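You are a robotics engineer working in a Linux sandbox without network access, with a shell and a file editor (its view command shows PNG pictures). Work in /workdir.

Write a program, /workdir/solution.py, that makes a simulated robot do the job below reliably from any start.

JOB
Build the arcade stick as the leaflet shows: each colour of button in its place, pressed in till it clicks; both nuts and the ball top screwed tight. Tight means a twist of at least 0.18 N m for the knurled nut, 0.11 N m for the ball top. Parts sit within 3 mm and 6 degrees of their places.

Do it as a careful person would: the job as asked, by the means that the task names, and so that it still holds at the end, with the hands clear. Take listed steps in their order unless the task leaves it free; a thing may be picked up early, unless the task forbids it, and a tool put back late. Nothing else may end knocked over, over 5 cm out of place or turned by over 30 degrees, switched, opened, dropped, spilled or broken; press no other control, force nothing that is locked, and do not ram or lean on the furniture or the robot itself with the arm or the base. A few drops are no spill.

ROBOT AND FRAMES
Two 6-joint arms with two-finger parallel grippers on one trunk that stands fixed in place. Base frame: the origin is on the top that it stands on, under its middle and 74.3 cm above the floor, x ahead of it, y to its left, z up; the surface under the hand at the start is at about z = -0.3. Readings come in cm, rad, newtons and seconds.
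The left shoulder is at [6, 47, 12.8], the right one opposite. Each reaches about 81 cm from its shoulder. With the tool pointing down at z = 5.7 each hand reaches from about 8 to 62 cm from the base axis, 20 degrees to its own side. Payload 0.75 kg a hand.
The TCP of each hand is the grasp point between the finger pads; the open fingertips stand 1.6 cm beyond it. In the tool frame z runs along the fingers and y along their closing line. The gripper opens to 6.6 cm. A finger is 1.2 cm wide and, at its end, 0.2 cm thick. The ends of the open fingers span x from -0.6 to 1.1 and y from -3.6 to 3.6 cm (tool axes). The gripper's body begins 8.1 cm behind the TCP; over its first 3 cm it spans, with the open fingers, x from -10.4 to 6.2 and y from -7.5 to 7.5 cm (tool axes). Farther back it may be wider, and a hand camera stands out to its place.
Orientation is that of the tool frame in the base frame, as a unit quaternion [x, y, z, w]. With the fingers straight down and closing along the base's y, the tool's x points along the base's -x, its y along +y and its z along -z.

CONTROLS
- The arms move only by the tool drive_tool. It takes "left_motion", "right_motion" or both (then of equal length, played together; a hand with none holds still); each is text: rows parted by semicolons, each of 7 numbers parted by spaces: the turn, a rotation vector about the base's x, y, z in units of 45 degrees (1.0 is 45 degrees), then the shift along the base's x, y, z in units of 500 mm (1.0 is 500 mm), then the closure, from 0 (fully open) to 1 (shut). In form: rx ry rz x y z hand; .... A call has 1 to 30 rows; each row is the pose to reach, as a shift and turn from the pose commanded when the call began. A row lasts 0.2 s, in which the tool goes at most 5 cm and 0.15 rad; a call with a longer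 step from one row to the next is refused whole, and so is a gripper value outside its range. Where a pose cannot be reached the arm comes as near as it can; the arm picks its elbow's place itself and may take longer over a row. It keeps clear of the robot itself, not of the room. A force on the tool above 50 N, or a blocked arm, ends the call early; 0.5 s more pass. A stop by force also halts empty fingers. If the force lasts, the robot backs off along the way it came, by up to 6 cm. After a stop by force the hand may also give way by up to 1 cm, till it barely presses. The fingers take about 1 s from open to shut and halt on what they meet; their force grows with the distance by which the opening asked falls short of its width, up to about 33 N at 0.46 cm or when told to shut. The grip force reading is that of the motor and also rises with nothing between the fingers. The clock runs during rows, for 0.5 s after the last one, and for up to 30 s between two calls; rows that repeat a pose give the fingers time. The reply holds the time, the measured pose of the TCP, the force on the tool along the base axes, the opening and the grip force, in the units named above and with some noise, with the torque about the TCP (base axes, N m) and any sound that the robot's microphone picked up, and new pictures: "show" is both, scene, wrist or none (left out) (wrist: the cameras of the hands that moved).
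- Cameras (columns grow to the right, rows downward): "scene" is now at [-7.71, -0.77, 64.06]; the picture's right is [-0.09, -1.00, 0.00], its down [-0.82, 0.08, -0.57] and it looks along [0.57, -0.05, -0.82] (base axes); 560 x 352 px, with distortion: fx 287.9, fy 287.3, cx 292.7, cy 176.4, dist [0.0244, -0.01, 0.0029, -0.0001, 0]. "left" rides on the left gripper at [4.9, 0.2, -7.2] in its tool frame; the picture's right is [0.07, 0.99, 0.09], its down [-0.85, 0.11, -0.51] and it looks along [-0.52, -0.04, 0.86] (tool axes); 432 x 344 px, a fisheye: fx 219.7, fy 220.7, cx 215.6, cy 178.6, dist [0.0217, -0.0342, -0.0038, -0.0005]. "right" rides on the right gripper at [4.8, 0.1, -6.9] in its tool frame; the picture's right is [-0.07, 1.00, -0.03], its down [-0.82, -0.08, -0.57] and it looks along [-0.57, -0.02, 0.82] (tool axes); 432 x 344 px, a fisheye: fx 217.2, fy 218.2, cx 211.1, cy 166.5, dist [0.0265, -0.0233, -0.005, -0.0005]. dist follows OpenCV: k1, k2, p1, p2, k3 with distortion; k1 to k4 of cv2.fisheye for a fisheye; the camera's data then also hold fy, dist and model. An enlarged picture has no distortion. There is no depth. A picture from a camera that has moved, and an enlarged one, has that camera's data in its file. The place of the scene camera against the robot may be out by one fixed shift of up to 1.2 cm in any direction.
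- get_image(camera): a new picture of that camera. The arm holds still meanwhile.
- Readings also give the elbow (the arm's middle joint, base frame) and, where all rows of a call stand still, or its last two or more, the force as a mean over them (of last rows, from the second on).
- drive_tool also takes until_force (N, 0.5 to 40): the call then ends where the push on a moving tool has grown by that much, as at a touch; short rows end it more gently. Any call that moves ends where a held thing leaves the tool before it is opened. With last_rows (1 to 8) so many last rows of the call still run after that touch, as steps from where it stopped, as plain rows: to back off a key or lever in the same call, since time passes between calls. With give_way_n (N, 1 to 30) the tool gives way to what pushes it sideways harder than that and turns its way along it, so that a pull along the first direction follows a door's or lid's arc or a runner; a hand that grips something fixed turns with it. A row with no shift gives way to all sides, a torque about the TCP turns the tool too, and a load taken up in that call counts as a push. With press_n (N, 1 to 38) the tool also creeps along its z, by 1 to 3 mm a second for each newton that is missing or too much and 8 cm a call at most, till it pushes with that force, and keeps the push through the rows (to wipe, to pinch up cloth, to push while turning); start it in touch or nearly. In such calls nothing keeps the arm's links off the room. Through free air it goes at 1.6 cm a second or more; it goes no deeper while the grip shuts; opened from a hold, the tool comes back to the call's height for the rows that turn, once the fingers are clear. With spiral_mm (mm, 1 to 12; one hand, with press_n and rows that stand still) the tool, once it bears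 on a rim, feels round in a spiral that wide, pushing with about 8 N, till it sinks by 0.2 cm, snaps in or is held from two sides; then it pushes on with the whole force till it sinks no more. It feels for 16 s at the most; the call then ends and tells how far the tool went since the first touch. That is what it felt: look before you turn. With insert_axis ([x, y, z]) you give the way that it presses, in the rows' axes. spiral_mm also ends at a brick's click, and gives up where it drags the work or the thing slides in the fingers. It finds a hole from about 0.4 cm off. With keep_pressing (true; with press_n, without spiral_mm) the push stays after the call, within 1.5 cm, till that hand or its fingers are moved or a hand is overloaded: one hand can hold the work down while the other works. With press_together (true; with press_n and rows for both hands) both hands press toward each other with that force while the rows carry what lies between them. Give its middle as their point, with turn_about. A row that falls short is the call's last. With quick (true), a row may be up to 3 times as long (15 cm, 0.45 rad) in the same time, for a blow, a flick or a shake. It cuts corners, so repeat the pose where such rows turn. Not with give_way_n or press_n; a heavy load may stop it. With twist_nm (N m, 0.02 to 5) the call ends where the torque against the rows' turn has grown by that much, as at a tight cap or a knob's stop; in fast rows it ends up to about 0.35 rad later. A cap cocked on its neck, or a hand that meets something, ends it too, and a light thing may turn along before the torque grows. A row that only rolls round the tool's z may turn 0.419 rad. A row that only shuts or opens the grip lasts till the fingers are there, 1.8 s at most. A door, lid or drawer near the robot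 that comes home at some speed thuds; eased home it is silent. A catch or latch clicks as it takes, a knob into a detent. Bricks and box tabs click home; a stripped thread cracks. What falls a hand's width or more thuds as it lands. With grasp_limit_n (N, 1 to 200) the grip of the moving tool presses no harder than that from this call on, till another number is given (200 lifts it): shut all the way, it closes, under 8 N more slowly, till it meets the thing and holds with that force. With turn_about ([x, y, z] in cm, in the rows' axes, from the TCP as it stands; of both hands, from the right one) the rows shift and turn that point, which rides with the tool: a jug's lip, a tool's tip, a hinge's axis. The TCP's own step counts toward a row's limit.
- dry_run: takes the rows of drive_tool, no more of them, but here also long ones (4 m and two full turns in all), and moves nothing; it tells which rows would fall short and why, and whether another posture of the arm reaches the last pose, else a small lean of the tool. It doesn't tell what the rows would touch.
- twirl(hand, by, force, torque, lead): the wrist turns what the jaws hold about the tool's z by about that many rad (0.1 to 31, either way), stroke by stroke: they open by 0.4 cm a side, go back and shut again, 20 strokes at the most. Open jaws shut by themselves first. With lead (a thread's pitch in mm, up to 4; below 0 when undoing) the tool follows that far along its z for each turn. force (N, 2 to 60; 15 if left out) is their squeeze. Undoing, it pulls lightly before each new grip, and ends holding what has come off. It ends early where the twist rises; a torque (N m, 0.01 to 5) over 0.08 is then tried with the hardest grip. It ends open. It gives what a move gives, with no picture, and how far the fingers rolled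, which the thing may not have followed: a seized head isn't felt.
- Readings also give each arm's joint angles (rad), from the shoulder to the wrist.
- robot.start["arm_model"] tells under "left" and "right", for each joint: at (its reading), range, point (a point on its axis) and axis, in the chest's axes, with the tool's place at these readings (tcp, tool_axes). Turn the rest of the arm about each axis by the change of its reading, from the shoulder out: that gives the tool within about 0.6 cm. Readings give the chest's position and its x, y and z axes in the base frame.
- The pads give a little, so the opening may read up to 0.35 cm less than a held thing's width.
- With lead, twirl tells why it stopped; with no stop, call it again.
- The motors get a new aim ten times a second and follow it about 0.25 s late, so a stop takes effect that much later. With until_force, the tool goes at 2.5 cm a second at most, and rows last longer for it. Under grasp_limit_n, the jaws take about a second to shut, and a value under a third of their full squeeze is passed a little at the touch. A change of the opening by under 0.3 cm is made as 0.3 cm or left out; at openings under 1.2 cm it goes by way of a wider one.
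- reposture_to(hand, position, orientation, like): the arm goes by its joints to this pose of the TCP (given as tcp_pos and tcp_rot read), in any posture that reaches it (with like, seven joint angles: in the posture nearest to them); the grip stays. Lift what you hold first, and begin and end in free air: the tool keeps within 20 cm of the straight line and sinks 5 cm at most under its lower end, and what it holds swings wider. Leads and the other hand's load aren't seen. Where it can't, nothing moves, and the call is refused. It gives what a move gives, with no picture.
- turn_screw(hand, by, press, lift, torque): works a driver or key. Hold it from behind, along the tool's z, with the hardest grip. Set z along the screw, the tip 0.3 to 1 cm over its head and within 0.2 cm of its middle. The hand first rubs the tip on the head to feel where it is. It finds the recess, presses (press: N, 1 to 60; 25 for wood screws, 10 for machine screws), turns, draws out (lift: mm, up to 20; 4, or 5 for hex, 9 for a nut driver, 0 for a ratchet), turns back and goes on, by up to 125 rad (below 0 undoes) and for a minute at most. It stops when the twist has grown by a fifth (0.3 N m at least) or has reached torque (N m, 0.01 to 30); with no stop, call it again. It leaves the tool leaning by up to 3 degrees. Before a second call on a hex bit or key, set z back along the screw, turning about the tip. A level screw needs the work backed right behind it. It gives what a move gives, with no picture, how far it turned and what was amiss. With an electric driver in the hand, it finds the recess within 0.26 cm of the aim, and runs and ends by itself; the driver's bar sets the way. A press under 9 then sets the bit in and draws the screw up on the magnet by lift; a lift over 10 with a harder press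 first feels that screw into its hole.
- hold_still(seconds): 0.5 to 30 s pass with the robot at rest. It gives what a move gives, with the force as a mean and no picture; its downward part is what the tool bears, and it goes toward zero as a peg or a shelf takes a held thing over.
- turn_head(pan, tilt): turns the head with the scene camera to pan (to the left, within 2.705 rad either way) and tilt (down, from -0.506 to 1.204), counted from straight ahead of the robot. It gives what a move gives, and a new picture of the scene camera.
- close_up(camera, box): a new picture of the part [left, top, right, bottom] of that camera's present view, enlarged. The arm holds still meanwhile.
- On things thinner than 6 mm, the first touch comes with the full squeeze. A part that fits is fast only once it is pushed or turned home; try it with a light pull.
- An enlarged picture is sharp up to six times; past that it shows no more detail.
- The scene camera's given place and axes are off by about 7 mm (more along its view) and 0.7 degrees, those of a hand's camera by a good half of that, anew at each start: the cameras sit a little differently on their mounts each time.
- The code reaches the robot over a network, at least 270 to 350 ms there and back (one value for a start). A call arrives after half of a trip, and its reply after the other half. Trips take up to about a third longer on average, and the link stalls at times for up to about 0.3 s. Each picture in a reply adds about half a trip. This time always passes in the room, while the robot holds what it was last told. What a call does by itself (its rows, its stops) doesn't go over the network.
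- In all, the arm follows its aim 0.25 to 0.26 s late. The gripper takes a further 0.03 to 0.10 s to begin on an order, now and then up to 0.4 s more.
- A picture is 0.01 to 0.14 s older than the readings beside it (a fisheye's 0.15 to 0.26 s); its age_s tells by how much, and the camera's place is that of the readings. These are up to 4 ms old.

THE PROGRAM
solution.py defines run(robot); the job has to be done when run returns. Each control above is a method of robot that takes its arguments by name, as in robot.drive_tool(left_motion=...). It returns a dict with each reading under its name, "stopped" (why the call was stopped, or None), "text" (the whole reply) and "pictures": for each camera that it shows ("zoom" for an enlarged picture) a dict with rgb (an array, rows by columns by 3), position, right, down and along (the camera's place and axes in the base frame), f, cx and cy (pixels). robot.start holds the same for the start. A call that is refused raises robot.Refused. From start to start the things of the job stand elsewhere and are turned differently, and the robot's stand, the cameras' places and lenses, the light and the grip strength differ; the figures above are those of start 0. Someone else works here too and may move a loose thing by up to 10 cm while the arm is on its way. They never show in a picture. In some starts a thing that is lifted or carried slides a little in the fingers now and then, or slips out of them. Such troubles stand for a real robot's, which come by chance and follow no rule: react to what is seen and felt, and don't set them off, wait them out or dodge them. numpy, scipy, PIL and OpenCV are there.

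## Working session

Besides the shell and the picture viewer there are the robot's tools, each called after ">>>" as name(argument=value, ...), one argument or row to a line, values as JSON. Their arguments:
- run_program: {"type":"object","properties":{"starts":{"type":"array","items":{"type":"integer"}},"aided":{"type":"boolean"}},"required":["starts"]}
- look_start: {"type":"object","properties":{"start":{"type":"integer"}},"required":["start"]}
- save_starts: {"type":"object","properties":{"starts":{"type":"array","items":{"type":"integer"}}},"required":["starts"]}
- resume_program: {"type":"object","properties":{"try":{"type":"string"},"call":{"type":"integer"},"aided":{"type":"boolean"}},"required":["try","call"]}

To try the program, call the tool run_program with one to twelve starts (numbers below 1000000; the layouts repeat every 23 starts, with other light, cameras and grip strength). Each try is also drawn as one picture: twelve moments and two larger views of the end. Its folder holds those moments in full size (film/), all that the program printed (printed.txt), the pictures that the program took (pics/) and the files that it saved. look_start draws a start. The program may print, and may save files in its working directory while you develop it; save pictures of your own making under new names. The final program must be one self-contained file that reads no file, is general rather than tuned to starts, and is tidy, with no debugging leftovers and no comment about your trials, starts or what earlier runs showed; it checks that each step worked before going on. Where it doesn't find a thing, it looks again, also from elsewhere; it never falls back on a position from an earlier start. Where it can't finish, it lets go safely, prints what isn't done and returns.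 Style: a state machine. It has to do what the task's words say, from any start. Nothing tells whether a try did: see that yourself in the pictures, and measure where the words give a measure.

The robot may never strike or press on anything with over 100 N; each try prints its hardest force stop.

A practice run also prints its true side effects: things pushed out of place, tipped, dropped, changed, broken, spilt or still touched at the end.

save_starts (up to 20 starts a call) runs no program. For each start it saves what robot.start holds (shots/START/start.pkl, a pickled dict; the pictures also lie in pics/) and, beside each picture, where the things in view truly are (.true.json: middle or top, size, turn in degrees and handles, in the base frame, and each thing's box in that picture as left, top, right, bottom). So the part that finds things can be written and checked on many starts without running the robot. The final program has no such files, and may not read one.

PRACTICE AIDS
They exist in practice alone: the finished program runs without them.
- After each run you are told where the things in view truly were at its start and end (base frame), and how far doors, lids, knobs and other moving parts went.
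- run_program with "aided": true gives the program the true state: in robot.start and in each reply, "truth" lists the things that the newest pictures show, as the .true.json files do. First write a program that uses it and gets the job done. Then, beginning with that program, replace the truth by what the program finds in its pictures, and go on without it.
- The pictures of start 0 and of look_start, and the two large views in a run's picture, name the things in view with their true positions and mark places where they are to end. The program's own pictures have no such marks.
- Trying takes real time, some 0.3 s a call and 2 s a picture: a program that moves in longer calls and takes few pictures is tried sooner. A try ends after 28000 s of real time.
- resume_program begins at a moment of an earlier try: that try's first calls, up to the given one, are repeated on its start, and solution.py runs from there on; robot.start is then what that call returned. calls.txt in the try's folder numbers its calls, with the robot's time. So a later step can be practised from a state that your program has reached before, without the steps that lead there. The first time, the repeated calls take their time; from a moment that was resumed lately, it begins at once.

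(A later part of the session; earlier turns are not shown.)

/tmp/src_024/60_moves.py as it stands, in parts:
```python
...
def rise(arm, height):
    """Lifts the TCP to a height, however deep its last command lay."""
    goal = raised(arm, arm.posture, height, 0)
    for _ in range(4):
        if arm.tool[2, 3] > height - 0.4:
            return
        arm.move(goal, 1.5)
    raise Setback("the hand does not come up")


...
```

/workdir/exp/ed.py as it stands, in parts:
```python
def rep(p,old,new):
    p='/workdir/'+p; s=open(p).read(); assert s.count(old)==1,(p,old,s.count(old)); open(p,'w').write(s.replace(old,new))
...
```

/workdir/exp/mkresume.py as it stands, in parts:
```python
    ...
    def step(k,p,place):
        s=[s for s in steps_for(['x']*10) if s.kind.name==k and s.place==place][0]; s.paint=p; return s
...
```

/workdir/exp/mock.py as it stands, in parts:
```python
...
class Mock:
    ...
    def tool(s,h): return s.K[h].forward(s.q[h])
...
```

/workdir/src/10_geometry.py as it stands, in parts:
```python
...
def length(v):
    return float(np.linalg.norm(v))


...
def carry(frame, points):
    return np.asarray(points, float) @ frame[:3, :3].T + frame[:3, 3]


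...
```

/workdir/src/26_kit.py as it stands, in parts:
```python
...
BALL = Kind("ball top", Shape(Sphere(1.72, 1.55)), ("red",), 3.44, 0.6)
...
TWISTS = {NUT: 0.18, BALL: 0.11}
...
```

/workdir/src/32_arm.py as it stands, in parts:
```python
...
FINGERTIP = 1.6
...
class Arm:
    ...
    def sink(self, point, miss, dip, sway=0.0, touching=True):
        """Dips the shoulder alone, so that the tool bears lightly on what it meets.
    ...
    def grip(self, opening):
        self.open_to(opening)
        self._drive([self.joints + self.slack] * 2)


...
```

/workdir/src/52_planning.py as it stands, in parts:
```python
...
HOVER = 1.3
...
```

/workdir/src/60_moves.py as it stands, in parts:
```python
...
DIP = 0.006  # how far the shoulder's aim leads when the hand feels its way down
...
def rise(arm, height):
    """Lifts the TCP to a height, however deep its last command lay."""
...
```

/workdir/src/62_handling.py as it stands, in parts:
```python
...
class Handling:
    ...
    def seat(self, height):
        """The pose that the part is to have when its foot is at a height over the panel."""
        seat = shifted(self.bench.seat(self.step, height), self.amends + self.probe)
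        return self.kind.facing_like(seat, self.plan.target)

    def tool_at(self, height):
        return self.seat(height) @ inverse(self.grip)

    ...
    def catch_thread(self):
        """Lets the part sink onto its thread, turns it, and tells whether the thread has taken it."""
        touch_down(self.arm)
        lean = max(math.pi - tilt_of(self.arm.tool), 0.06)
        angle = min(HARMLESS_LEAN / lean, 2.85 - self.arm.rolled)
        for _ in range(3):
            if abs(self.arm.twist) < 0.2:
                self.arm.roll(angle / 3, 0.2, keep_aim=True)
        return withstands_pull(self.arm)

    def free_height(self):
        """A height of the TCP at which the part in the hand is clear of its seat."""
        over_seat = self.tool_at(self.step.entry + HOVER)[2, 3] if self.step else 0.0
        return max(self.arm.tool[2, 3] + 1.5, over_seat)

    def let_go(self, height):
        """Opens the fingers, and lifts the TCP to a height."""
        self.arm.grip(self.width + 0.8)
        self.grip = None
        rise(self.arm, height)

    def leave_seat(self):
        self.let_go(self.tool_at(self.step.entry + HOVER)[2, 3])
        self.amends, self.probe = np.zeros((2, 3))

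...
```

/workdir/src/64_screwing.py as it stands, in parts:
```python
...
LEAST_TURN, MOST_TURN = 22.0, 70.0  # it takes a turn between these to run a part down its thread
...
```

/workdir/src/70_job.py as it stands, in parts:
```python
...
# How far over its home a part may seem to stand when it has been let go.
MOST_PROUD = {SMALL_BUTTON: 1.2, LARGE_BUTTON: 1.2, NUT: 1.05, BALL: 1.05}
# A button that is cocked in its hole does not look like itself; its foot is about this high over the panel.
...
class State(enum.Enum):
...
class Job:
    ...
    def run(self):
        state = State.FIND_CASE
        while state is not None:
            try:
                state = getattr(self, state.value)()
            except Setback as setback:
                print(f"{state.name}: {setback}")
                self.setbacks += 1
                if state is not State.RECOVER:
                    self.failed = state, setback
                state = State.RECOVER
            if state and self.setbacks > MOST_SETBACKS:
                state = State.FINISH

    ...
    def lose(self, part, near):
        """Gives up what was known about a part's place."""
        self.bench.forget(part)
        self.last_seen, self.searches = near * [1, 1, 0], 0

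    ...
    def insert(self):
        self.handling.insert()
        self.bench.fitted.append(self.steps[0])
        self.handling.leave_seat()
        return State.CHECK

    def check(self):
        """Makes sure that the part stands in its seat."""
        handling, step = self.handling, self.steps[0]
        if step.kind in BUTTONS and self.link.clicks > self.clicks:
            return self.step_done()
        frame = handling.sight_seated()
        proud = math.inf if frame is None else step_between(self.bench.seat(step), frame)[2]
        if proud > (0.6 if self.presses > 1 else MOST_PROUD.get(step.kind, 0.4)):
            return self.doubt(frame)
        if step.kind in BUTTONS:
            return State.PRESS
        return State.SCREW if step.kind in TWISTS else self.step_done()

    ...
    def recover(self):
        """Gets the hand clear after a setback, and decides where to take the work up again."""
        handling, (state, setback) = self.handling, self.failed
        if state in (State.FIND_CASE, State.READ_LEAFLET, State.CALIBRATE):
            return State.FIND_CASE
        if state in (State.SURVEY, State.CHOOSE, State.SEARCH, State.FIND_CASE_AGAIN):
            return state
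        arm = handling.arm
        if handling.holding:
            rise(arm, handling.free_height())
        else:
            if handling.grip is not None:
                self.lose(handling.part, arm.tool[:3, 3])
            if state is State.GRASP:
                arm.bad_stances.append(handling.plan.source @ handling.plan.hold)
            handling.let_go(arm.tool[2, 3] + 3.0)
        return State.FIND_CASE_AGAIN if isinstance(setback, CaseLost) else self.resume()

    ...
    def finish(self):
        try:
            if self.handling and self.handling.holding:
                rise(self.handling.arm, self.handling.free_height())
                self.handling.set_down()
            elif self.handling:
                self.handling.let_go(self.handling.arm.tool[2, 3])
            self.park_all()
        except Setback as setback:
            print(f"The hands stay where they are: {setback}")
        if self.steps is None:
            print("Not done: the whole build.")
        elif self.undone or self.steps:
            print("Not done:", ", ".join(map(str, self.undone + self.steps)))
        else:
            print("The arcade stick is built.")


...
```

```bash
cd /workdir; cat src/52_planning.py src/50_bench.py
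```

```text
# --------------------------------------------------------------------------
# Planning grips and routes
# --------------------------------------------------------------------------

LEANS = (0.0, 0.08, 0.16, -0.16, 0.26, -0.26, 0.38, -0.38, 0.52)
# A grip is a lean, and how far short of a part's middle the fingers stay. Short grips only serve
# to fetch a part from close by the robot's body.
FITTING_GRIPS = [(lean, 0.0) for lean in LEANS]
FETCHING_GRIPS = FITTING_GRIPS + [(-0.52, 0.0), *itertools.product((-0.38, -0.52, -0.66), (0.35, 0.7))]
LEAN_COST, RELAY_COST = 8.0, 4.0
GRIP_DEPTH = 0.8
# After three quarters of a turn the fingers close across their last line, and so centre the hand both ways.
FULL_STROKE = 1.5 * math.pi
HARMLESS_LEAN = 0.09
LONGEST_REACH = 70.0
HOVER = 1.3
DESCENT = 3.5  # after so long a way straight down, the joints stick in a way that can be foreseen


@dataclass
class Carry:
    """A plan to take a part from one pose to another; hold is the tool's pose in the part's frame."""

    cost: float
    arm: Arm
    part: Part
    hold: np.ndarray
    source: np.ndarray
    target: np.ndarray
    step: Step = None


def hold_for(kind, scale, lean, skew=0.0, short=0.0):
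    """The tool's pose in the frame of a part that it holds, leaning about the fingers' closing line."""
    rotation = turn(-Y * lean) @ DOWN
    height = kind.tips * scale + GRIP_DEPTH * math.cos(lean) + 0.6 * abs(math.sin(lean))
    return upright(Z * height, skew) @ pose(X * short - rotation @ Z * (FINGERTIP - GRIP_DEPTH), rotation)


def stance_cost(arm, tool, lift, fingers, obstacles):
    """How awkward it is to bring the tool down to a pose from some way above it."""
    high = arm.chain.reach(shifted(tool, Z * lift))
    low = None if high is None else arm.chain.reach(tool)
    if low is None:
        return math.inf
    room = min(clearance(arm_balls(arm, posture, fingers), obstacles) for posture in (low, (low + high) / 2))
    spare = leeway(arm, low)
    if room < 0.1 or spare < -GUARD_DOUBT / 2:
        return math.inf
    failures = sum(length(step_between(tool, bad) * [0.5, 0.5, 0.5, 5, 5, 3]) < 1 for bad in arm.bad_stances)
    unsteadiness = 1 / math.sin(high[2] / 2)
    return (2.0 * max(1.5 - room, 0) ** 2 + 2.0 * max(GUARD_DOUBT + 0.5 - spare, 0) ** 2
            + 1.5 * max(unsteadiness - 2.0, 0) ** 1.5 + 0.15 * low[5] ** 2 + 4.0 * failures)


def best_stance(arm, kind, frame, hold, lift, opening, obstacles):
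    """The cost and the pose of the handiest among a part's poses that look the same."""
    fingers = finger_balls(min(opening, FULL_OPENING))
    first = 0.0 if kind.period else arm.bearing(frame[:3, 3]) - yaw_of(frame)
    frames = [nudged(frame, (0, 0, 0, 0, 0, first + yaw)) for yaw in np.arange(0, 6.28, kind.period or math.pi / 8)]
    stances = sorted(((stance_cost(arm, turned @ hold, lift, fingers, obstacles), turned) for turned in frames),
                     key=lambda stance: stance[0])
    for cost, turned in stances[:3]:
        if cost == math.inf:
            break
        tool = turned @ hold
        if leeway(arm, arm.chain.reach(tool)) > GUARD_DOUBT + 1.0 or arm.admits(tool, lift + DESCENT):
            return cost, turned
    return math.inf, None


def hover_lift(part, scale):
    """How far over its grip on a part the hand stops to look at it."""
    return part.shape.height - part.kind.tips * scale + 2.2


def plan_carry(bench, arm, part, target, step=None, source=None):
    """The best way for one arm to take a part to its seat, or to a pose on the table, or None."""
    kind, best = part.kind, None
    source = part.frame if source is None else source
    if max(length((frame[:3, 3] - arm.chain.shoulder)[:2]) for frame in (source, target)) > LONGEST_REACH:
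        return None
    width = kind.width * bench.scale
    drop = 2.0 if step is None else (step.entry + HOVER - lowest_held(step)) * bench.scale + 0.1
    at_source, at_target = bench.obstacles(part), bench.obstacles(part, step)
    for (lean, short), skew in itertools.product(FITTING_GRIPS if step else FETCHING_GRIPS, kind.skews):
        cost = LEAN_COST * (abs(lean) + short) + abs(skew)
        if best and cost > best.cost:
            continue
        hold = hold_for(kind, bench.scale, lean, skew, short)
        put_cost, put = best_stance(arm, kind, target, hold, drop, width + 0.8, at_target)
        if put_cost == math.inf:
            continue
        take_cost, take = best_stance(arm, kind, source, hold, hover_lift(part, bench.scale), width + 1.4, at_source)
        cost += put_cost + take_cost
        if cost < (best.cost if best else math.inf):
            best = Carry(cost, arm, part, hold, take, put, step)
    return best


def lowest_floor(step):
    """The height over the panel of what lies round a part's seat."""
    return 0.5 if step.home > 0.4 else 0.0


def lowest_held(step):
    """The least height of a part's foot over the panel at which the fingers still have room."""
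    return max(step.home, lowest_floor(step) - step.kind.tips + 0.1)


def plan_fitting(bench, arms, part, step, source=None):
    target = bench.seat(step, lowest_held(step))
    return cheapest(plan_carry(bench, arm, part, target, step, source) for arm in arms)


def free_spots(bench, part, near):
    """Poses on the table with room all round for a part, the nearest to a point first."""
    obstacles = [thing for thing in bench.obstacles(part) if thing[0] is not TABLE_TOP]
    spots = grid(np.arange(6.0, 50, 3), np.arange(-36.0, 37, 3), (bench.table,), 0)[:, :3]
    room = np.array([clearance((spot[None] + Z, np.array([part.shape.radius])), obstacles) for spot in spots])
    costs = np.linalg.norm((spots - near)[:, :2], axis=1) - 4 * room
    return [upright(spots[i]) for i in np.argsort(costs) if room[i] > 1.5]


def plan_relay(bench, arms, part, step):
    """The best way to put a part on a spot from which an arm can take it on to its seat, or None."""
    givers = [arm for arm in arms if plan_carry(bench, arm, part, part.frame)]
    nearby = part.spot + 12 * unit(30 * X - part.spot)
    spots = free_spots(bench, part, nearby)[:9:3] + free_spots(bench, part, 18 * X)[:30:3] if givers else []
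    plans = []
    for spot, yaw in itertools.product(spots, np.arange(0, part.kind.period or 0.1, math.pi / 4)):
        target = nudged(spot, (0, 0, 0, 0, 0, yaw))
        onward = plan_fitting(bench, arms, part, step, source=target)
        plan = onward and cheapest(plan_carry(bench, arm, part, target) for arm in givers)
        if plan:
            plan.cost += RELAY_COST + onward.cost
            plans.append(plan)
            if onward.cost < 2.5:
                break
    return cheapest(plans)


def plan_setting_down(bench, arm, part, hold):
    """A pose on the table for a part that is in the hand."""
    for spot in free_spots(bench, part, arm.tool[:3, 3] + 15 * unit(arm.foot - arm.tool[:3, 3]))[::2]:
        put = best_stance(arm, part.kind, spot, hold, 2.0, FULL_OPENING, bench.obstacles())[1]
        if put is not None and length(spot[:3, 3] - arm.foot) > 22:
            return put
    raise Setback(f"there is no room to put the {part.kind.name} down")


def plan_turning(bench, arm, step):
    """The angle of the strokes in which an arm can screw a part, and the tool's pose where they begin."""
    foot = bench.seat(step, step.home + 0.1)[:3, 3]
    lift = bench.shapes[step.kind].height - step.kind.tips * bench.scale + 1.5
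    for lean in np.arange(0, max(LEANS), 0.02):
        tool = upright(foot, arm.bearing(foot)) @ hold_for(step.kind, bench.scale, lean)
        if arm.chain.reach(shifted(tool, Z * lift + 0.3 * unit(foot - arm.foot))) is not None:
            stroke = FULL_STROKE if lean < HARMLESS_LEAN else 2 * math.asin(HARMLESS_LEAN / lean)
            return stroke, nudged(tool, (0, 0, 0, 0, 0, -stroke / 2)), lift
    raise Unhandy(f"no hand can turn the {step}")


def cheapest(plans):
    return min(filter(None, plans), key=lambda plan: plan.cost, default=None)


def raised(arm, posture, height, drawn_in):
    """The tool's pose at a height over a posture, as far out as the arm easily reaches there."""
    tool = arm.chain.forward(posture)
    inward = (arm.chain.shoulder - tool[:3, 3]) * [1, 1, 0]
    for back in np.arange(min(drawn_in, max(length(inward) - 28, 0)), 30):
        goal = shifted(tool, Z * max(height - tool[2, 3], 0) + unit(inward) * back)
        joints = arm.chain.solve(goal, posture)
        if joints is not None and joints[2] >= min(posture[2], 0.5) - 0.01:
            return goal
    raise Setback("the hand cannot be raised")


def route(arm, goal, load, obstacles):
    """Postures that take the tool up, over all obstacles, and down to a pose."""
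    start, end = arm.posture, arm.chain.reach(goal)
    if end is None:
        raise Unhandy("a pose is out of reach")

    def room(postures):
        return min(clearance(arm_balls(arm, posture, load), obstacles) for posture in postures)

    best = (-math.inf, None)
    for height, drawn_in in ((7, 0), (10, 0), (13, 0), (17, 0), (21, 0), (21, 10), (27, 20)):
        up = arm.line(start, raised(arm, start, height, drawn_in))
        over = arm.chain.solve(raised(arm, end, max(height, goal[2, 3] + DESCENT), drawn_in), end)
        across = arm.swing(up[-1], over) + [over]
        down = arm.line(over, goal)
        margin = min(room(across) - 2.2, room(up) - min(room([start]), 1.0) + 0.3,
                     room(down) - min(room([end]), 1.0) + 0.3)
        best = max(best, (margin, up + across + down), key=lambda option: option[0])
        if margin > 0:
            break
    if best[0] < -1.2:
        raise Setback("there is no free way for the hand")
    return best[1]
# --------------------------------------------------------------------------
# What is known about the things on the table
# --------------------------------------------------------------------------

TABLE_TOP = Shape(Prism(200.0, -5.0, 0.0))


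class CaseLost(Setback):
    """A hand's camera does not show the case where it was."""


class Bench:
    """The case, the leaflet and the parts, as they were last seen."""

    def __init__(self, arms, case, scale):
        self.case, self.scale = case, scale
        self.table = case[2, 3] - CASE_HEIGHT * scale
        self.panel, self.body = PANEL.scaled(scale), CASE_BODY.scaled(scale)
        self.studs = Shape(*(Prism(0.3, 0, STUD_HEIGHT, at=stud) for stud in STUDS)).scaled(scale)
        self.shapes = {kind: kind.shape.scaled(scale) for kind in KINDS}
        self.fixtures = TRUNK + [(ARM_BASE, pose(arm.foot)) for arm in arms]
        self.loose, self.fitted, self.missed = [], [], []

    def seat(self, step, height=None):
        """The pose of a step's part when it is home, or at another height over the panel."""
        return self.case @ pose(np.r_[step.place, step.home if height is None else height] * self.scale)

    def fitted_parts(self, except_at=None):
        return [(self.shapes[step.kind], self.seat(step)) for step in self.fitted if step.place != except_at]

    def obstacles(self, part=None, step=None):
        """All that is in a hand's way, but for the part that it takes and the seat that it fills."""
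        things = [(other.shape, other.frame) for other in self.loose if other is not part]
        things += self.fixtures + [(TABLE_TOP, pose(Z * (self.table - 1.5)))]
        if step is None:
            return things + self.fitted_parts() + [(self.body, self.case), (self.studs, self.case)]
        return things + self.fitted_parts(step.place) + [(self.body, shifted(self.case, -1.5 * Z))]

    def find(self, view, spots, reach):
        """The loose parts that a picture shows near some spots."""
        cover_all(view, self.fixtures + self.fitted_parts() + [(self.studs, self.case)])
        view.cover(carry(self.case, self.body.pieces[0].ring(0)))
        spots = np.c_[np.array(spots)[:, :2], np.full(len(spots), self.table)]
        parts = find_parts(view, self.shapes, self.table, self.scale, spots, reach)
        solid = self.fixtures + [(self.body, self.case)]
        return distinct(part for part in parts
                        if clearance((part.middle[None], np.array([part.shape.core])), solid) > -0.8)

    def knows(self, part):
        return any(part.same_as(known) for known in self.loose)

    def forget(self, part):
        """Gives up a part's place. What is seen there again counts for less."""
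        self.loose = [other for other in self.loose if other is not part]
        self.missed.append(part)

    def note(self, parts, outdating=False):
        """Adds parts that were seen. Those from a better view outdate what was known at their spots."""
        for part in parts:
            part.merit *= 0.85 ** sum(part.same_as(other) for other in self.missed)
        better = [part for part in parts if outdating and part.merit > 0.65]
        kept = [old for old in self.loose if all(length((old.spot - new.spot)[:2]) > 2 for new in better)]
        self.loose = distinct(kept + [part for part in parts if part.merit > 0.45])

    def sight_part(self, view, part, frame):
        """A loose part as a picture shows it near a pose, or None."""
        cover_all(view, self.fixtures)
        view.cover(carry(self.case, self.body.pieces[0].ring(0)))
        paints, fit = paint_map(view), track(view, part.shape, frame, lying_doubt(part.kind, 1.5, 0.3), 2.0)
        seen = [judge(view, paints, part.kind, part.shape, fit.frame)]
        if seen[0].merit < 0.75:
            seen += find_parts(view, {part.kind: part.shape}, self.table, self.scale, [frame[:3, 3]], 2.5)
        return max((other for other in seen if other.merit > 0.5 and other.paint == part.paint),
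                   key=lambda other: other.merit, default=None)

    def landmarks(self):
        """The panel, with the studs, and with the shaft and the plate once they are in."""
        pieces = [*self.panel.pieces, *self.studs.pieces]
        for step in self.fitted:
            if step.kind in (STICK, PLATE):
                foot = np.r_[step.place, step.home] * self.scale
                pieces += [piece.moved(foot) for piece in self.shapes[step.kind].solids if piece.top + foot[2] > 0]
        return Shape(*pieces)

    def sight_case(self, view, covers=()):
        """Brings the case's pose in line with a picture of a hand's camera."""
        clear, landmarks = view.clear.copy(), self.landmarks()
        cover_all(view, [(self.shapes[step.kind], self.seat(step)) for step in self.fitted
                         if step.kind not in (STICK, GATE, PLATE)] + list(covers))
        fit = track(view, landmarks, self.case, (0.5, 0.5, 0.3, 0.005, 0.005, 0.02), 0.8)
        if fit.support < 0.55:
            fit = search_case(view, landmarks, self.case, 4.0)
        if fit.support < 0.5 or fit.count < 20:
            raise CaseLost("the case is not where it was")
        self.case = refine(view, self.panel, fit.frame, (0.07, 0.07, 0.02, 0.001, 0.001, 0.008), reaches=(4, 3, 2)).frame
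        view.clear = clear
        return fit


def cover_all(view, things):
    for shape, frame in things:
        for piece in shape.solids:
            view.cover(carry(frame, piece.hull()))
```

```bash
cd /workdir; cat src/44_parts.py src/34_room.py; cat exp/ed.py; cat exp/S.py; cat build.sh
```

```text
# --------------------------------------------------------------------------
# Finding loose parts
# --------------------------------------------------------------------------

PAINTS = ("other", "plain", "black", "red", "orange", "yellow", "green", "blue")
# The range of each colour's hue, and its least saturation.
COLOURS = {"red": (-25, 13, 0.42), "orange": (13, 36, 0.48), "yellow": (36, 80, 0.34),
           "green": (95, 175, 0.28), "blue": (180, 222, 0.42)}


@dataclass(eq=False)
class Part:
    """A part of the kit, and where it was last seen."""

    kind: Kind
    paint: str
    shape: Shape
    frame: np.ndarray
    merit: float = 1.0

    @property
    def spot(self):
        return self.frame[:3, 3]

    @property
    def middle(self):
        return carry(self.frame, Z * self.shape.height / 2)

    def same_as(self, other):
        return (self.kind, self.paint) == (other.kind, other.paint) and length(self.spot - other.spot) < 1.0


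def paints_of(rgb, white):
    """The index in PAINTS for each pixel of an image, given how a plain surface looks in it."""
    hue, saturation, value = cv2.split(cv2.cvtColor((rgb / white).astype(np.float32), cv2.COLOR_RGB2HSV))
    hue = wrap(hue - 120, 360) + 120
    paints = np.where(saturation < 0.24, PAINTS.index("plain"), 0).astype(np.uint8)
    paints[value < 0.42] = PAINTS.index("black")
    for name, (low, high, least) in COLOURS.items():
        paints[(hue > low) & (hue <= high) & (saturation > least) & (saturation * value > 0.13)] = PAINTS.index(name)
    return paints


def paint_map(view):
    """The paints of a picture that mostly shows the plain table."""
    smooth = cv2.GaussianBlur(view.rgb, (0, 0), 0.8)
    pixels = smooth[view.clear > 0] if view.clear.mean() > 0.05 else smooth.reshape(-1, 3)
    brightness = pixels.max(1)
    plain = (pixels.min(1) > 0.65 * brightness) & (brightness > 0.5 * np.percentile(brightness, 90))
    return paints_of(smooth, np.median(pixels[plain] if plain.any() else pixels, axis=0) + 1)


def paint_shares(view, paints, shape, frame):
    """The share of each paint within a shape's outline."""
    inside = np.zeros_like(paints)
    for piece in shape.solids:
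        cv2.fillConvexPoly(inside, cv2.convexHull(np.rint(view.project(carry(frame, piece.hull()))).astype(np.int32)), 1)
    inside = cv2.erode(inside, np.ones((3, 3), np.uint8)) & view.clear
    counts = np.bincount(paints[inside > 0], minlength=len(PAINTS))
    return dict(zip(PAINTS, counts / max(counts.sum(), 1)))


def lying_doubt(kind, aside, height):
    """The doubt about the pose of a part that stands on its foot."""
    return (aside, aside, height, 0.008, 0.008, 0.2 if kind.period else 1e-4)


def judge(view, paints, kind, shape, start):
    """The part that the picture shows near a pose, with a merit from 0 to 1."""
    fit = refine(view, shape, start, lying_doubt(kind, 1.0, 0.3), reaches=(6, 4, 3, 2, 2))
    shares = paint_shares(view, paints, shape, fit.frame)
    paint = max(kind.paints, key=shares.get)
    shown = view.shows(outline_in(view, shape, fit.frame)[1]).mean()
    support = min(fit.support, fit.least_support / 0.85)
    return Part(kind, paint, shape, fit.frame, support * min(1, shares[paint] / 0.7) ** 2 * min(1, shown / 0.6))


def find_parts(view, shapes, table, scale, spots, reach):
    """All that looks like a part within reach of these spots on the table."""
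    paints, found = paint_map(view), []
    for spot in spots:
        pixel = view.project(spot + Z)
        half = (reach + 1.5) * view.pixels_per_cm(spot)
        (left, top), (right, bottom) = np.maximum([pixel - half, pixel + half], 0).astype(int)
        window = np.s_[top:bottom, left:right]
        clear = view.clear[window] > 0
        if (view.edge_maps(1)[:EDGE_LAYERS, top:bottom, left:right].max(0)[clear] > 0.5).sum() < 12:
            continue
        present = np.bincount(paints[window][clear], minlength=len(PAINTS)) > view.pixels_per_cm(spot) ** 2
        for kind, shape in shapes.items():
            if not any(present[PAINTS.index(paint)] for paint in kind.paints):
                continue
            yaws = np.arange(0, kind.period, 0.65 / shape.radius) if kind.period else [0.0]
            starts = []
            for level, yaw in itertools.product(LEVELS.get(kind, (0.0,)), yaws):
                frame = upright([spot[0], spot[1], table + level * scale], yaw)
                starts += likely_poses(view, shape, frame, reach, 3, anywhere=True)
            starts.sort(key=lambda start: -start[0])
            found += [judge(view, paints, kind, shape, start) for merit, start in starts[:3] if merit > 0.2]
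    return [part for part in found if part.merit > 0.35]


def distinct(parts):
    """Of the parts that would take up the same room, the likeliest."""
    kept = []
    for part in sorted(parts, key=lambda part: -part.merit):
        if all(length((part.spot - other.spot)[:2]) > 0.8 * (part.shape.core + other.shape.core) for other in kept):
            kept.append(part)
    return kept
# --------------------------------------------------------------------------
# Keeping clear of things
# --------------------------------------------------------------------------


def grid(xs, ys, zs, radius):
    return np.array([(*point, radius) for point in itertools.product(xs, ys, zs)], float)


# Balls (x, y, z, radius) in the tool frame: the rail, the body, the bracket and the camera.
HAND = np.vstack([grid((-1.0, 2.0), (-6.2, -3.1, 0, 3.1, 6.2), (-9.4,), 1.6),
                  grid((0.3,), (0,), (-12.5, -16.0, -20.0), 3.8),
                  grid((-8.6,), (-1, 1), (-11.5, -13.5), 2.4),
                  grid((-5.0,), (0,), (-13.5,), 2.4),
                  grid((5.4,), (0,), (-7.8,), 1.4)])
TRUNK = [(Shape(Prism(5.4, -1.0, 3.5)), np.eye(4)),
         (Shape(Prism((2.2, 1.7), 0.0, 45.0, corner=0.5)), pose(rotation=turn(-0.2 * Y)))]
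ARM_BASE = Shape(Prism(10.0, -1.0, 1.0), Prism(7.5, -1.0, 8.5), Prism(6.0, 0.0, 17.0))
# The room about the trunk and about an arm's foot that the robot keeps its hands out of, give or take GUARD_DOUBT.
TRUNK_GUARD = Shape(Prism((4.1, 5.3), -9.0, 5.8, at=(1.0, 0.0)), Prism(2.2, 0.0, 30.0, at=(-1.0, 0.0)))
ARM_GUARD = Shape(Prism((11.6, 10.1), -9.0, 7.7, corner=9.6, at=(-0.4, 0.0)), Prism(5.2, 0.0, 37.0))
GUARD_DOUBT = 1.3


def finger_balls(opening):
    """Points all over the two fingers, as balls without size."""
    tip, root, back = Fingers.BODY.reshape(3, 4, 3)
    layers = np.array([tip + (root - tip) * share for share in (0, 0.15, 0.3, 0.5, 0.75, 1)] + [back])
    points = np.vstack([*layers, (layers[:, 2] + layers[:, 3]) / 2])
    points = np.vstack(Fingers(opening).both(points))
    return np.c_[points, np.zeros(len(points))]


def arm_balls(arm, posture, load):
    """Balls that make up the forearm, the hand, and the load that rides with the tool."""
    tool, joints, _ = arm.chain.chain(posture)
    hand = np.vstack([HAND, load])
    forearm = np.linspace(joints[2], joints[4], 7)[:-1]
    return np.vstack([carry(tool, hand[:, :3]), forearm]), np.r_[hand[:, 3], np.full(6, 3.2)]


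def leeway(arm, posture):
    """About how far the hand stays from the room that the robot guards."""
    hand = np.vstack([HAND, np.c_[np.vstack(Fingers(FULL_OPENING).both(Fingers.BODY)), np.zeros(24)]])
    balls = carry(arm.chain.forward(posture - arm.offsets), hand[:, :3]), hand[:, 3]
    return clearance(balls, [(TRUNK_GUARD, pose()), (ARM_GUARD, pose(arm.foot))])


def clearance(balls, obstacles):
    """The least gap between balls and obstacles, which are pairs of a shape and its pose."""
    points, radii = balls
    least = 5.0
    for shape, frame in obstacles:
        local = carry(inverse(frame), points)
        near = (np.linalg.norm(local[:, :2], axis=1) - radii < shape.radius + least) \
            & (local[:, 2] - radii < shape.height + least)
        if near.any():
            least = min(least, float((shape.distance(local[near]) - radii[near]).min()))
    return least
def rep(p,old,new):
    p='/workdir/'+p; s=open(p).read(); assert s.count(old)==1,(p,old,s.count(old)); open(p,'w').write(s.replace(old,new))
def span(p,a,b,new):
    p='/workdir/'+p; s=open(p).read(); i=s.index(a); j=s.index(b,i+1) if b else len(s); open(p,'w').write(s[:i]+new+s[j:])
"""S.py runprefix: one-line-per-problem summary"""
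import sys,glob,re
for d in sorted(glob.glob('/workdir/runs/%s_*'%sys.argv[1]),key=lambda d:int(d.split('start')[1])):
    L=open(d+'/log.txt').read().split('\n'); out=[]; step=''; chk=[]
    for l in L:
        m=re.match(r' *(\d+) +([\d.]+) +(.*)',l)
        if not m: continue
        n,t,x=m.groups()
        if x.startswith('STEP'):
            step=re.sub(r' cost.*lean','',x[5:]).replace(' button','').replace('  ',' '); chk.append('-')
            if 'RELAY' in x: out.append(n+' RELAY')
        elif x.startswith('CHECK'): v=x.split()[1]; chk[-1]='N' if v=='None' else '%.0f'%(float(v)*10+.001)
        elif x.startswith(('SETBACK','CRASH')): out.append('%s [%s] %s'%(n,step,x[8:90]))
        elif x.startswith('>>') and not re.search(r"torque grew|dry_run|\['heard: (snap|click)[^']*'\]|close_up|turn_head",x): out.append(n+' '+x[14:110])
    print(d.split('/')[-1],'calls',n,'t',t,'chk',' '.join(chk).replace('-0','0'))
    for o in out[:int(sys.argv[2]) if len(sys.argv)>2 else 6]: print('    ',o)
#!/bin/bash
# usage: build.sh [extra files appended]
cd /workdir; python3 - "$@" <<'PY'
import glob,sys
parts=[open(f).read().strip('\n') for f in sorted(glob.glob('src/*.py'))+sys.argv[1:]]
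open('solution.py','w').write('\n\n\n'.join(parts)+'\n')
compile(open('solution.py').read(),'solution.py','exec')
PY
```

```bash
cd /workdir/exp; cat > _e.py <<'EOF'
from ed import *
rep('src/60_moves.py','''    for _ in range(3):
        arm.sink(carry(arm.tool, Z * FINGERTIP), np.zeros(3), -1.3 * DIP)
    return arm.tool[2, 3] < height + 0.45
''','''    for _ in range(4):
        arm.sink(carry(arm.tool, Z * FINGERTIP), np.zeros(3), -1.3 * DIP)
        if arm.tool[2, 3] > height + 0.43:
            return False
    return True
''')
rep('src/62_handling.py','''    def free_height(self):
        """A height of the TCP at which the part in the hand is clear of its seat."""
        over_seat = self.tool_at(self.step.entry + HOVER)[2, 3] if self.step else 0.0
        return max(self.arm.tool[2, 3] + 1.5, over_seat)

    def let_go(self, height):
        """Opens the fingers, and lifts the TCP to a height."""
        self.arm.grip(self.width + 0.8)
        self.grip = None
        rise(self.arm, height)
''','''    def withdraw(self):
        """Lifts the part clear of its seat. If it does not come, the fingers open."""
        over_seat = self.tool_at(self.step.entry + HOVER)[2, 3] if self.step else 0.0
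        try:
            rise(self.arm, max(self.arm.tool[2, 3] + 1.5, over_seat))
        except Setback:
            self.arm.grip(self.width + 0.8)
            raise

    def let_go(self, height):
        """Opens the fingers, and lifts the TCP to a height."""
        self.grip = None
        self.arm.grip(self.width + 0.8)
        rise(self.arm, height)
''')
rep('src/62_handling.py','''    @property
    def held(self):
        return self.arm.tool @ self.grip
''','''    @property
    def held(self):
        return self.arm.tool @ self.grip

    @property
    def over_seat(self):
        return self.step is not None and length((self.held - self.seat(0))[:2, 3]) < 2.0
''')
rep('src/70_job.py','''            rise(arm, handling.free_height())
        else:
            if handling.grip is not None:
                self.lose(handling.part, arm.tool[:3, 3])
''','''            handling.withdraw()
        else:
            if handling.grip is not None and handling.over_seat:
                self.bench.fitted.append(self.steps[0])
            elif handling.grip is not None:
                self.lose(handling.part, arm.tool[:3, 3])
''')
rep('src/70_job.py','''                rise(self.handling.arm, self.handling.free_height())
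''','''                self.handling.withdraw()
''')
rep('src/70_job.py','NUT: 1.05, BALL: 1.05}','NUT: 1.5, BALL: 1.5}')
rep('src/70_job.py','''        if proud > (0.6 if self.presses > 1 else MOST_PROUD.get(step.kind, 0.4)):
''','''        stubborn = self.presses > 1 or step.turned >= MOST_TURN
        if proud > (0.6 if stubborn else MOST_PROUD.get(step.kind, 0.4)):
''')
rep('src/70_job.py','''        self.setbacks += 1
        self.bench.fitted.remove(self.steps[0])
''','''        self.setbacks += 1
        self.steps[0].turned = 0.0
        self.bench.fitted.remove(self.steps[0])
''')
EOF
python3 _e.py; cd ..; grep -n "free_height" -r src exp/*.py; cat exp/trace.py | head -120; ./build.sh exp/dev.py exp/trace.py
```

```text
exp/_e.py:11:rep('src/62_handling.py','''    def free_height(self):
exp/_e.py:47:rep('src/70_job.py','''            rise(arm, handling.free_height())
exp/_e.py:58:rep('src/70_job.py','''                rise(self.handling.arm, self.handling.free_height())
# ---- development tracing of the state machine
import traceback
MM=np.array([10,10,10,57,57,57])
def fmt(v): return '['+' '.join('%.1f'%x for x in v)+']'
def wrapm(cls,name,fn):
    old=getattr(cls,name); setattr(cls,name,lambda self,*a,**k: fn(old,self,*a,**k))
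JOB=[None]; TRUTH={}
Arm.force=property(lambda self: self._read("ft_force"))
def _state(name):
    def f(old,self):
        JOB[0]=self; LINK[0]=self.link; TAG[0]=name
        try: r=old(self)
        except Setback as e: log('SETBACK',name,e); raise
        b=self.bench
        if name in('survey','search'):
            log(name,len(b.loose),'; '.join('%s-%s %d (%d,%d)'%(p.kind.name[:4],p.paint[:3],100*p.merit,*p.spot[:2]) for p in b.loose))
        if name=='calibrate':
            log('calibrated scale %.3f table %.2f'%(b.scale,b.table),[s.paint[:3] for s in self.steps[:10]]); rec('cal',fix=np.eye(4),case=b.case,scale=b.scale)
            if 'PICK' in globals(): self.steps=[self.steps[i] for i in PICK]
        if name=='choose' and r is State.GRASP:
            p=self.handling.plan; log('STEP',self.steps[0],p.arm.side,'cost %.1f lean %.2f'%(p.cost,math.asin(-p.hold[2,0])),'' if p.step else 'RELAY','r %.0f %.0f'%tuple(length((f[:3,3]-p.arm.chain.shoulder)[:2]) for f in(p.source,p.target)))
        if name=='choose': snapshot(self)
        return r
    return f
def snapshot(j):
    b=j.bench
    rec('snap',case=b.case,scale=b.scale,table=b.table,sheet=(b.fixtures[-1][0].pieces[0].half[0]/22,b.fixtures[-1][1]),loose=[(p.kind.name,p.paint,p.frame,p.merit) for p in b.loose],
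        steps=[(s.kind.name,s.paint,s.place) for s in j.steps],fitted=[(s.kind.name,s.paint,s.place) for s in b.fitted],head=(j.head.shift,j.head.twist),
        arms=[(a.offsets,a.mount_error,a.slack,a.closure) for a in j.arms])
for _s in State: wrapm(Job,_s.value,_state(_s.value))
def _sp(old,self,view,part,frame):
    r=old(self,view,part,frame); log('  hover',r and '%.2f %s'%(r.merit,fmt(step_between(frame,r.frame)*MM))); rec('fit',what='hover',name=part.kind.name,frame=r.frame if r else frame); return r
wrapm(Bench,'sight_part',_sp)
def _sh(old,self,view,**k):
    g=self.grip; r=old(self,view,**k); log('  held %.2f'%r.support,fmt(step_between(g,self.grip)*MM),'open %.2f/%.2f'%(self.arm.opening,self.width)); rec('fit',what='held',name=self.kind.name,frame=r.frame); return r
wrapm(Handling,'sight_held',_sh)
def _sc(old,self,view,*a,**k):
    c=self.case; r=old(self,view,*a,**k); log('  case %.2f %d'%(r.support,r.count),fmt(step_between(c,self.case)*MM)); rec('fit',what='case',name='case',frame=r.frame); return r
wrapm(Bench,'sight_case',_sc)
def true_offset(h):
    T=h.arm.link.readings.get('truth') or []; c=[t for t in T if 'case' in t['name']]
    if not c or not h.step: return ''
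    seat=h.seat(0)[:3,3]; me=[t for t in T if t['name'][-4:]==h.kind.name[-4:] or t['name'][:5]==h.kind.name[:5]]
    me=[t for t in me if length((t['centre']-seat)[:2])<2.5]
    return ' '.join('TRUE %s z %s tilt %s'%(fmt((np.array(t['centre'])-c[0]['centre']-(seat-h.bench.case[:3,3]))[:2]*10),t.get('foot_top_z'),t.get('tilt')) for t in me)
def off():
    h=JOB[0].handling
    if h is None or h.grip is None or h.step is None: return ''
    m,z=h.offset(); return 'miss %s z %.2f'%(fmt(m*[10,10,57]),z)
def _si(old,self): r=old(self); log('  sight',off(),true_offset(self)); return r
wrapm(Handling,'sight',_si)
def _sk(old,self,point,miss,dip,sway=0.0,touching=True): r=old(self,point,miss,dip,sway,touching); log('    %s %.0f'%('sink' if touching else 'trim',dip*1e3)+(' sway %.1f'%(sway*10) if sway else ''),off(),'F %.0f'%self.force[2]); return r
wrapm(Arm,'sink',_sk)
def _pu(old,self,point,force):
    t=self.tool; c=self.link.clicks; r=old(self,point,force); log('    push',force,fmt(self.force),fmt((self.tool-t)[:3,3]*10),'CLICK'*(self.link.clicks-c)); return r
wrapm(Arm,'push',_pu)
def _ro(old,self,by,step,**k):
    q=self.joints; h=JOB[0].handling; st=''
    try: old(self,by,step,**k)
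    except Setback: st='STOP'; raise
    finally: log('    roll %.2f got %.3f'%(by,(self.joints-q)[5]*self.chain.roll_sense),st,'M %.2f'%self.twist,'lead %.0f'%(1e3*self.slack[5]*self.chain.roll_sense),'at',fmt(((carry(self.tool,1.6*Z)-h.seat(0)[:3,3]))*10),'w %.2f g %.0f'%(self.opening,self._read('grip_force')))
wrapm(Arm,'roll',_ro)
def _ck(old,self): r=old(self); log('  CHECK',r if r is None else '%.2f'%step_between(self.bench.seat(self.step),r)[2],'panel z %.2f'%self.bench.case[2,3],true_offset(self)); return r
wrapm(Handling,'sight_seated',_ck)
def _co(old,self): log('misfit %.1f'%np.abs(self._misfits(self.values)).max()); return old(self)
wrapm(Calibration,'weed',_co)
def _am(old,self,l): old(self,l); log('  amends',fmt(self.amends*10))
wrapm(Handling,'sound',_am)
def _ls(old,self): log('  release',off()); return old(self)
wrapm(Handling,'leave_seat',_ls)
_settle=settle
def settle(arm,goal,*a,**k):
    n=NCALL[0]; r=_settle(arm,goal,*a,**k); log('    settle',NCALL[0]-n,fmt((arm.tool-goal)[:3,3]*10)); return r
def run(robot):
    rec('start0',start=dict(robot.start))
    try: Job(robot).run()
    except Exception: log('CRASH',traceback.format_exc()[-600:]); print('CRASH')
    log('real time %.0f'%(time.time()-_T0))
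```

```bash
cd /workdir; (timeout 570 python3 exp/mock.py 12 > /tmp/m12.txt 2>&1 &) ; timeout 570 python3 exp/mock.py 19 slip3 > /tmp/m19.txt 2>&1; sleep 3; tail -n 8 /tmp/m12.txt /tmp/m19.txt
```

```text
==> /tmp/m12.txt <==
The arcade stick is built.
MOCK 12 calls 857 time 1840 seated 18 clicked 10

==> /tmp/m19.txt <==
GRASP: a move was stopped: the held thing left the tool
CHECK: the knurled nut is not in its seat
The knurled nut is not to be found.
Not done: knurled nut, dust washer, shaft sleeve, ball top
MOCK 19 calls 811 time 1858 seated 15 clicked 10
```

```bash
cd /workdir/exp; cat > _e.py <<'EOF'
from ed import *
rep('src/70_job.py','''        self.handling.leave_seat()
        return State.CHECK
''','''        self.handling.leave_seat()
        return State.SCREW if self.steps[0].kind in TWISTS else State.CHECK
''')
EOF
python3 _e.py; cd ..; ./build.sh exp/dev.py exp/trace.py; (timeout 570 python3 exp/mock.py 12 slip13 > /tmp/m12.txt 2>&1 &) ; timeout 570 python3 exp/mock.py 19 > /tmp/m19.txt 2>&1; sleep 3; tail -n 8 /tmp/m12.txt /tmp/m19.txt
```

```text
==> /tmp/m12.txt <==

==> /tmp/m19.txt <==
The arcade stick is built.
MOCK 19 calls 875 time 1892 seated 18 clicked 10
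```

```bash
sleep 45; cd /workdir; tail -n 8 /tmp/m12.txt; tail -n 3 /tmp/mock/12/log.txt; pgrep -f mock.py; grep -c "" solution.py
```

```text
GRASP: the fingers did not close on the mounting plate
GRASP: the fingers did not close on the mounting plate
GRASP: the fingers did not close on the mounting plate
GRASP: the fingers did not close on the mounting plate
GRASP: the fingers did not close on the mounting plate
GRASP: the fingers did not close on the mounting plate
The arcade stick is built.
MOCK 12 calls 990 time 2138 seated 18 clicked 10
 984 2123.8     settle 1 [0.0 -0.2 0.1]
 986 2127.0     roll 0.05 got 0.047  M 0.34 lead 1 at [-0.1 -0.1 44.5] w 3.11 g 0
 990 2138.4 real time 96
2612
```

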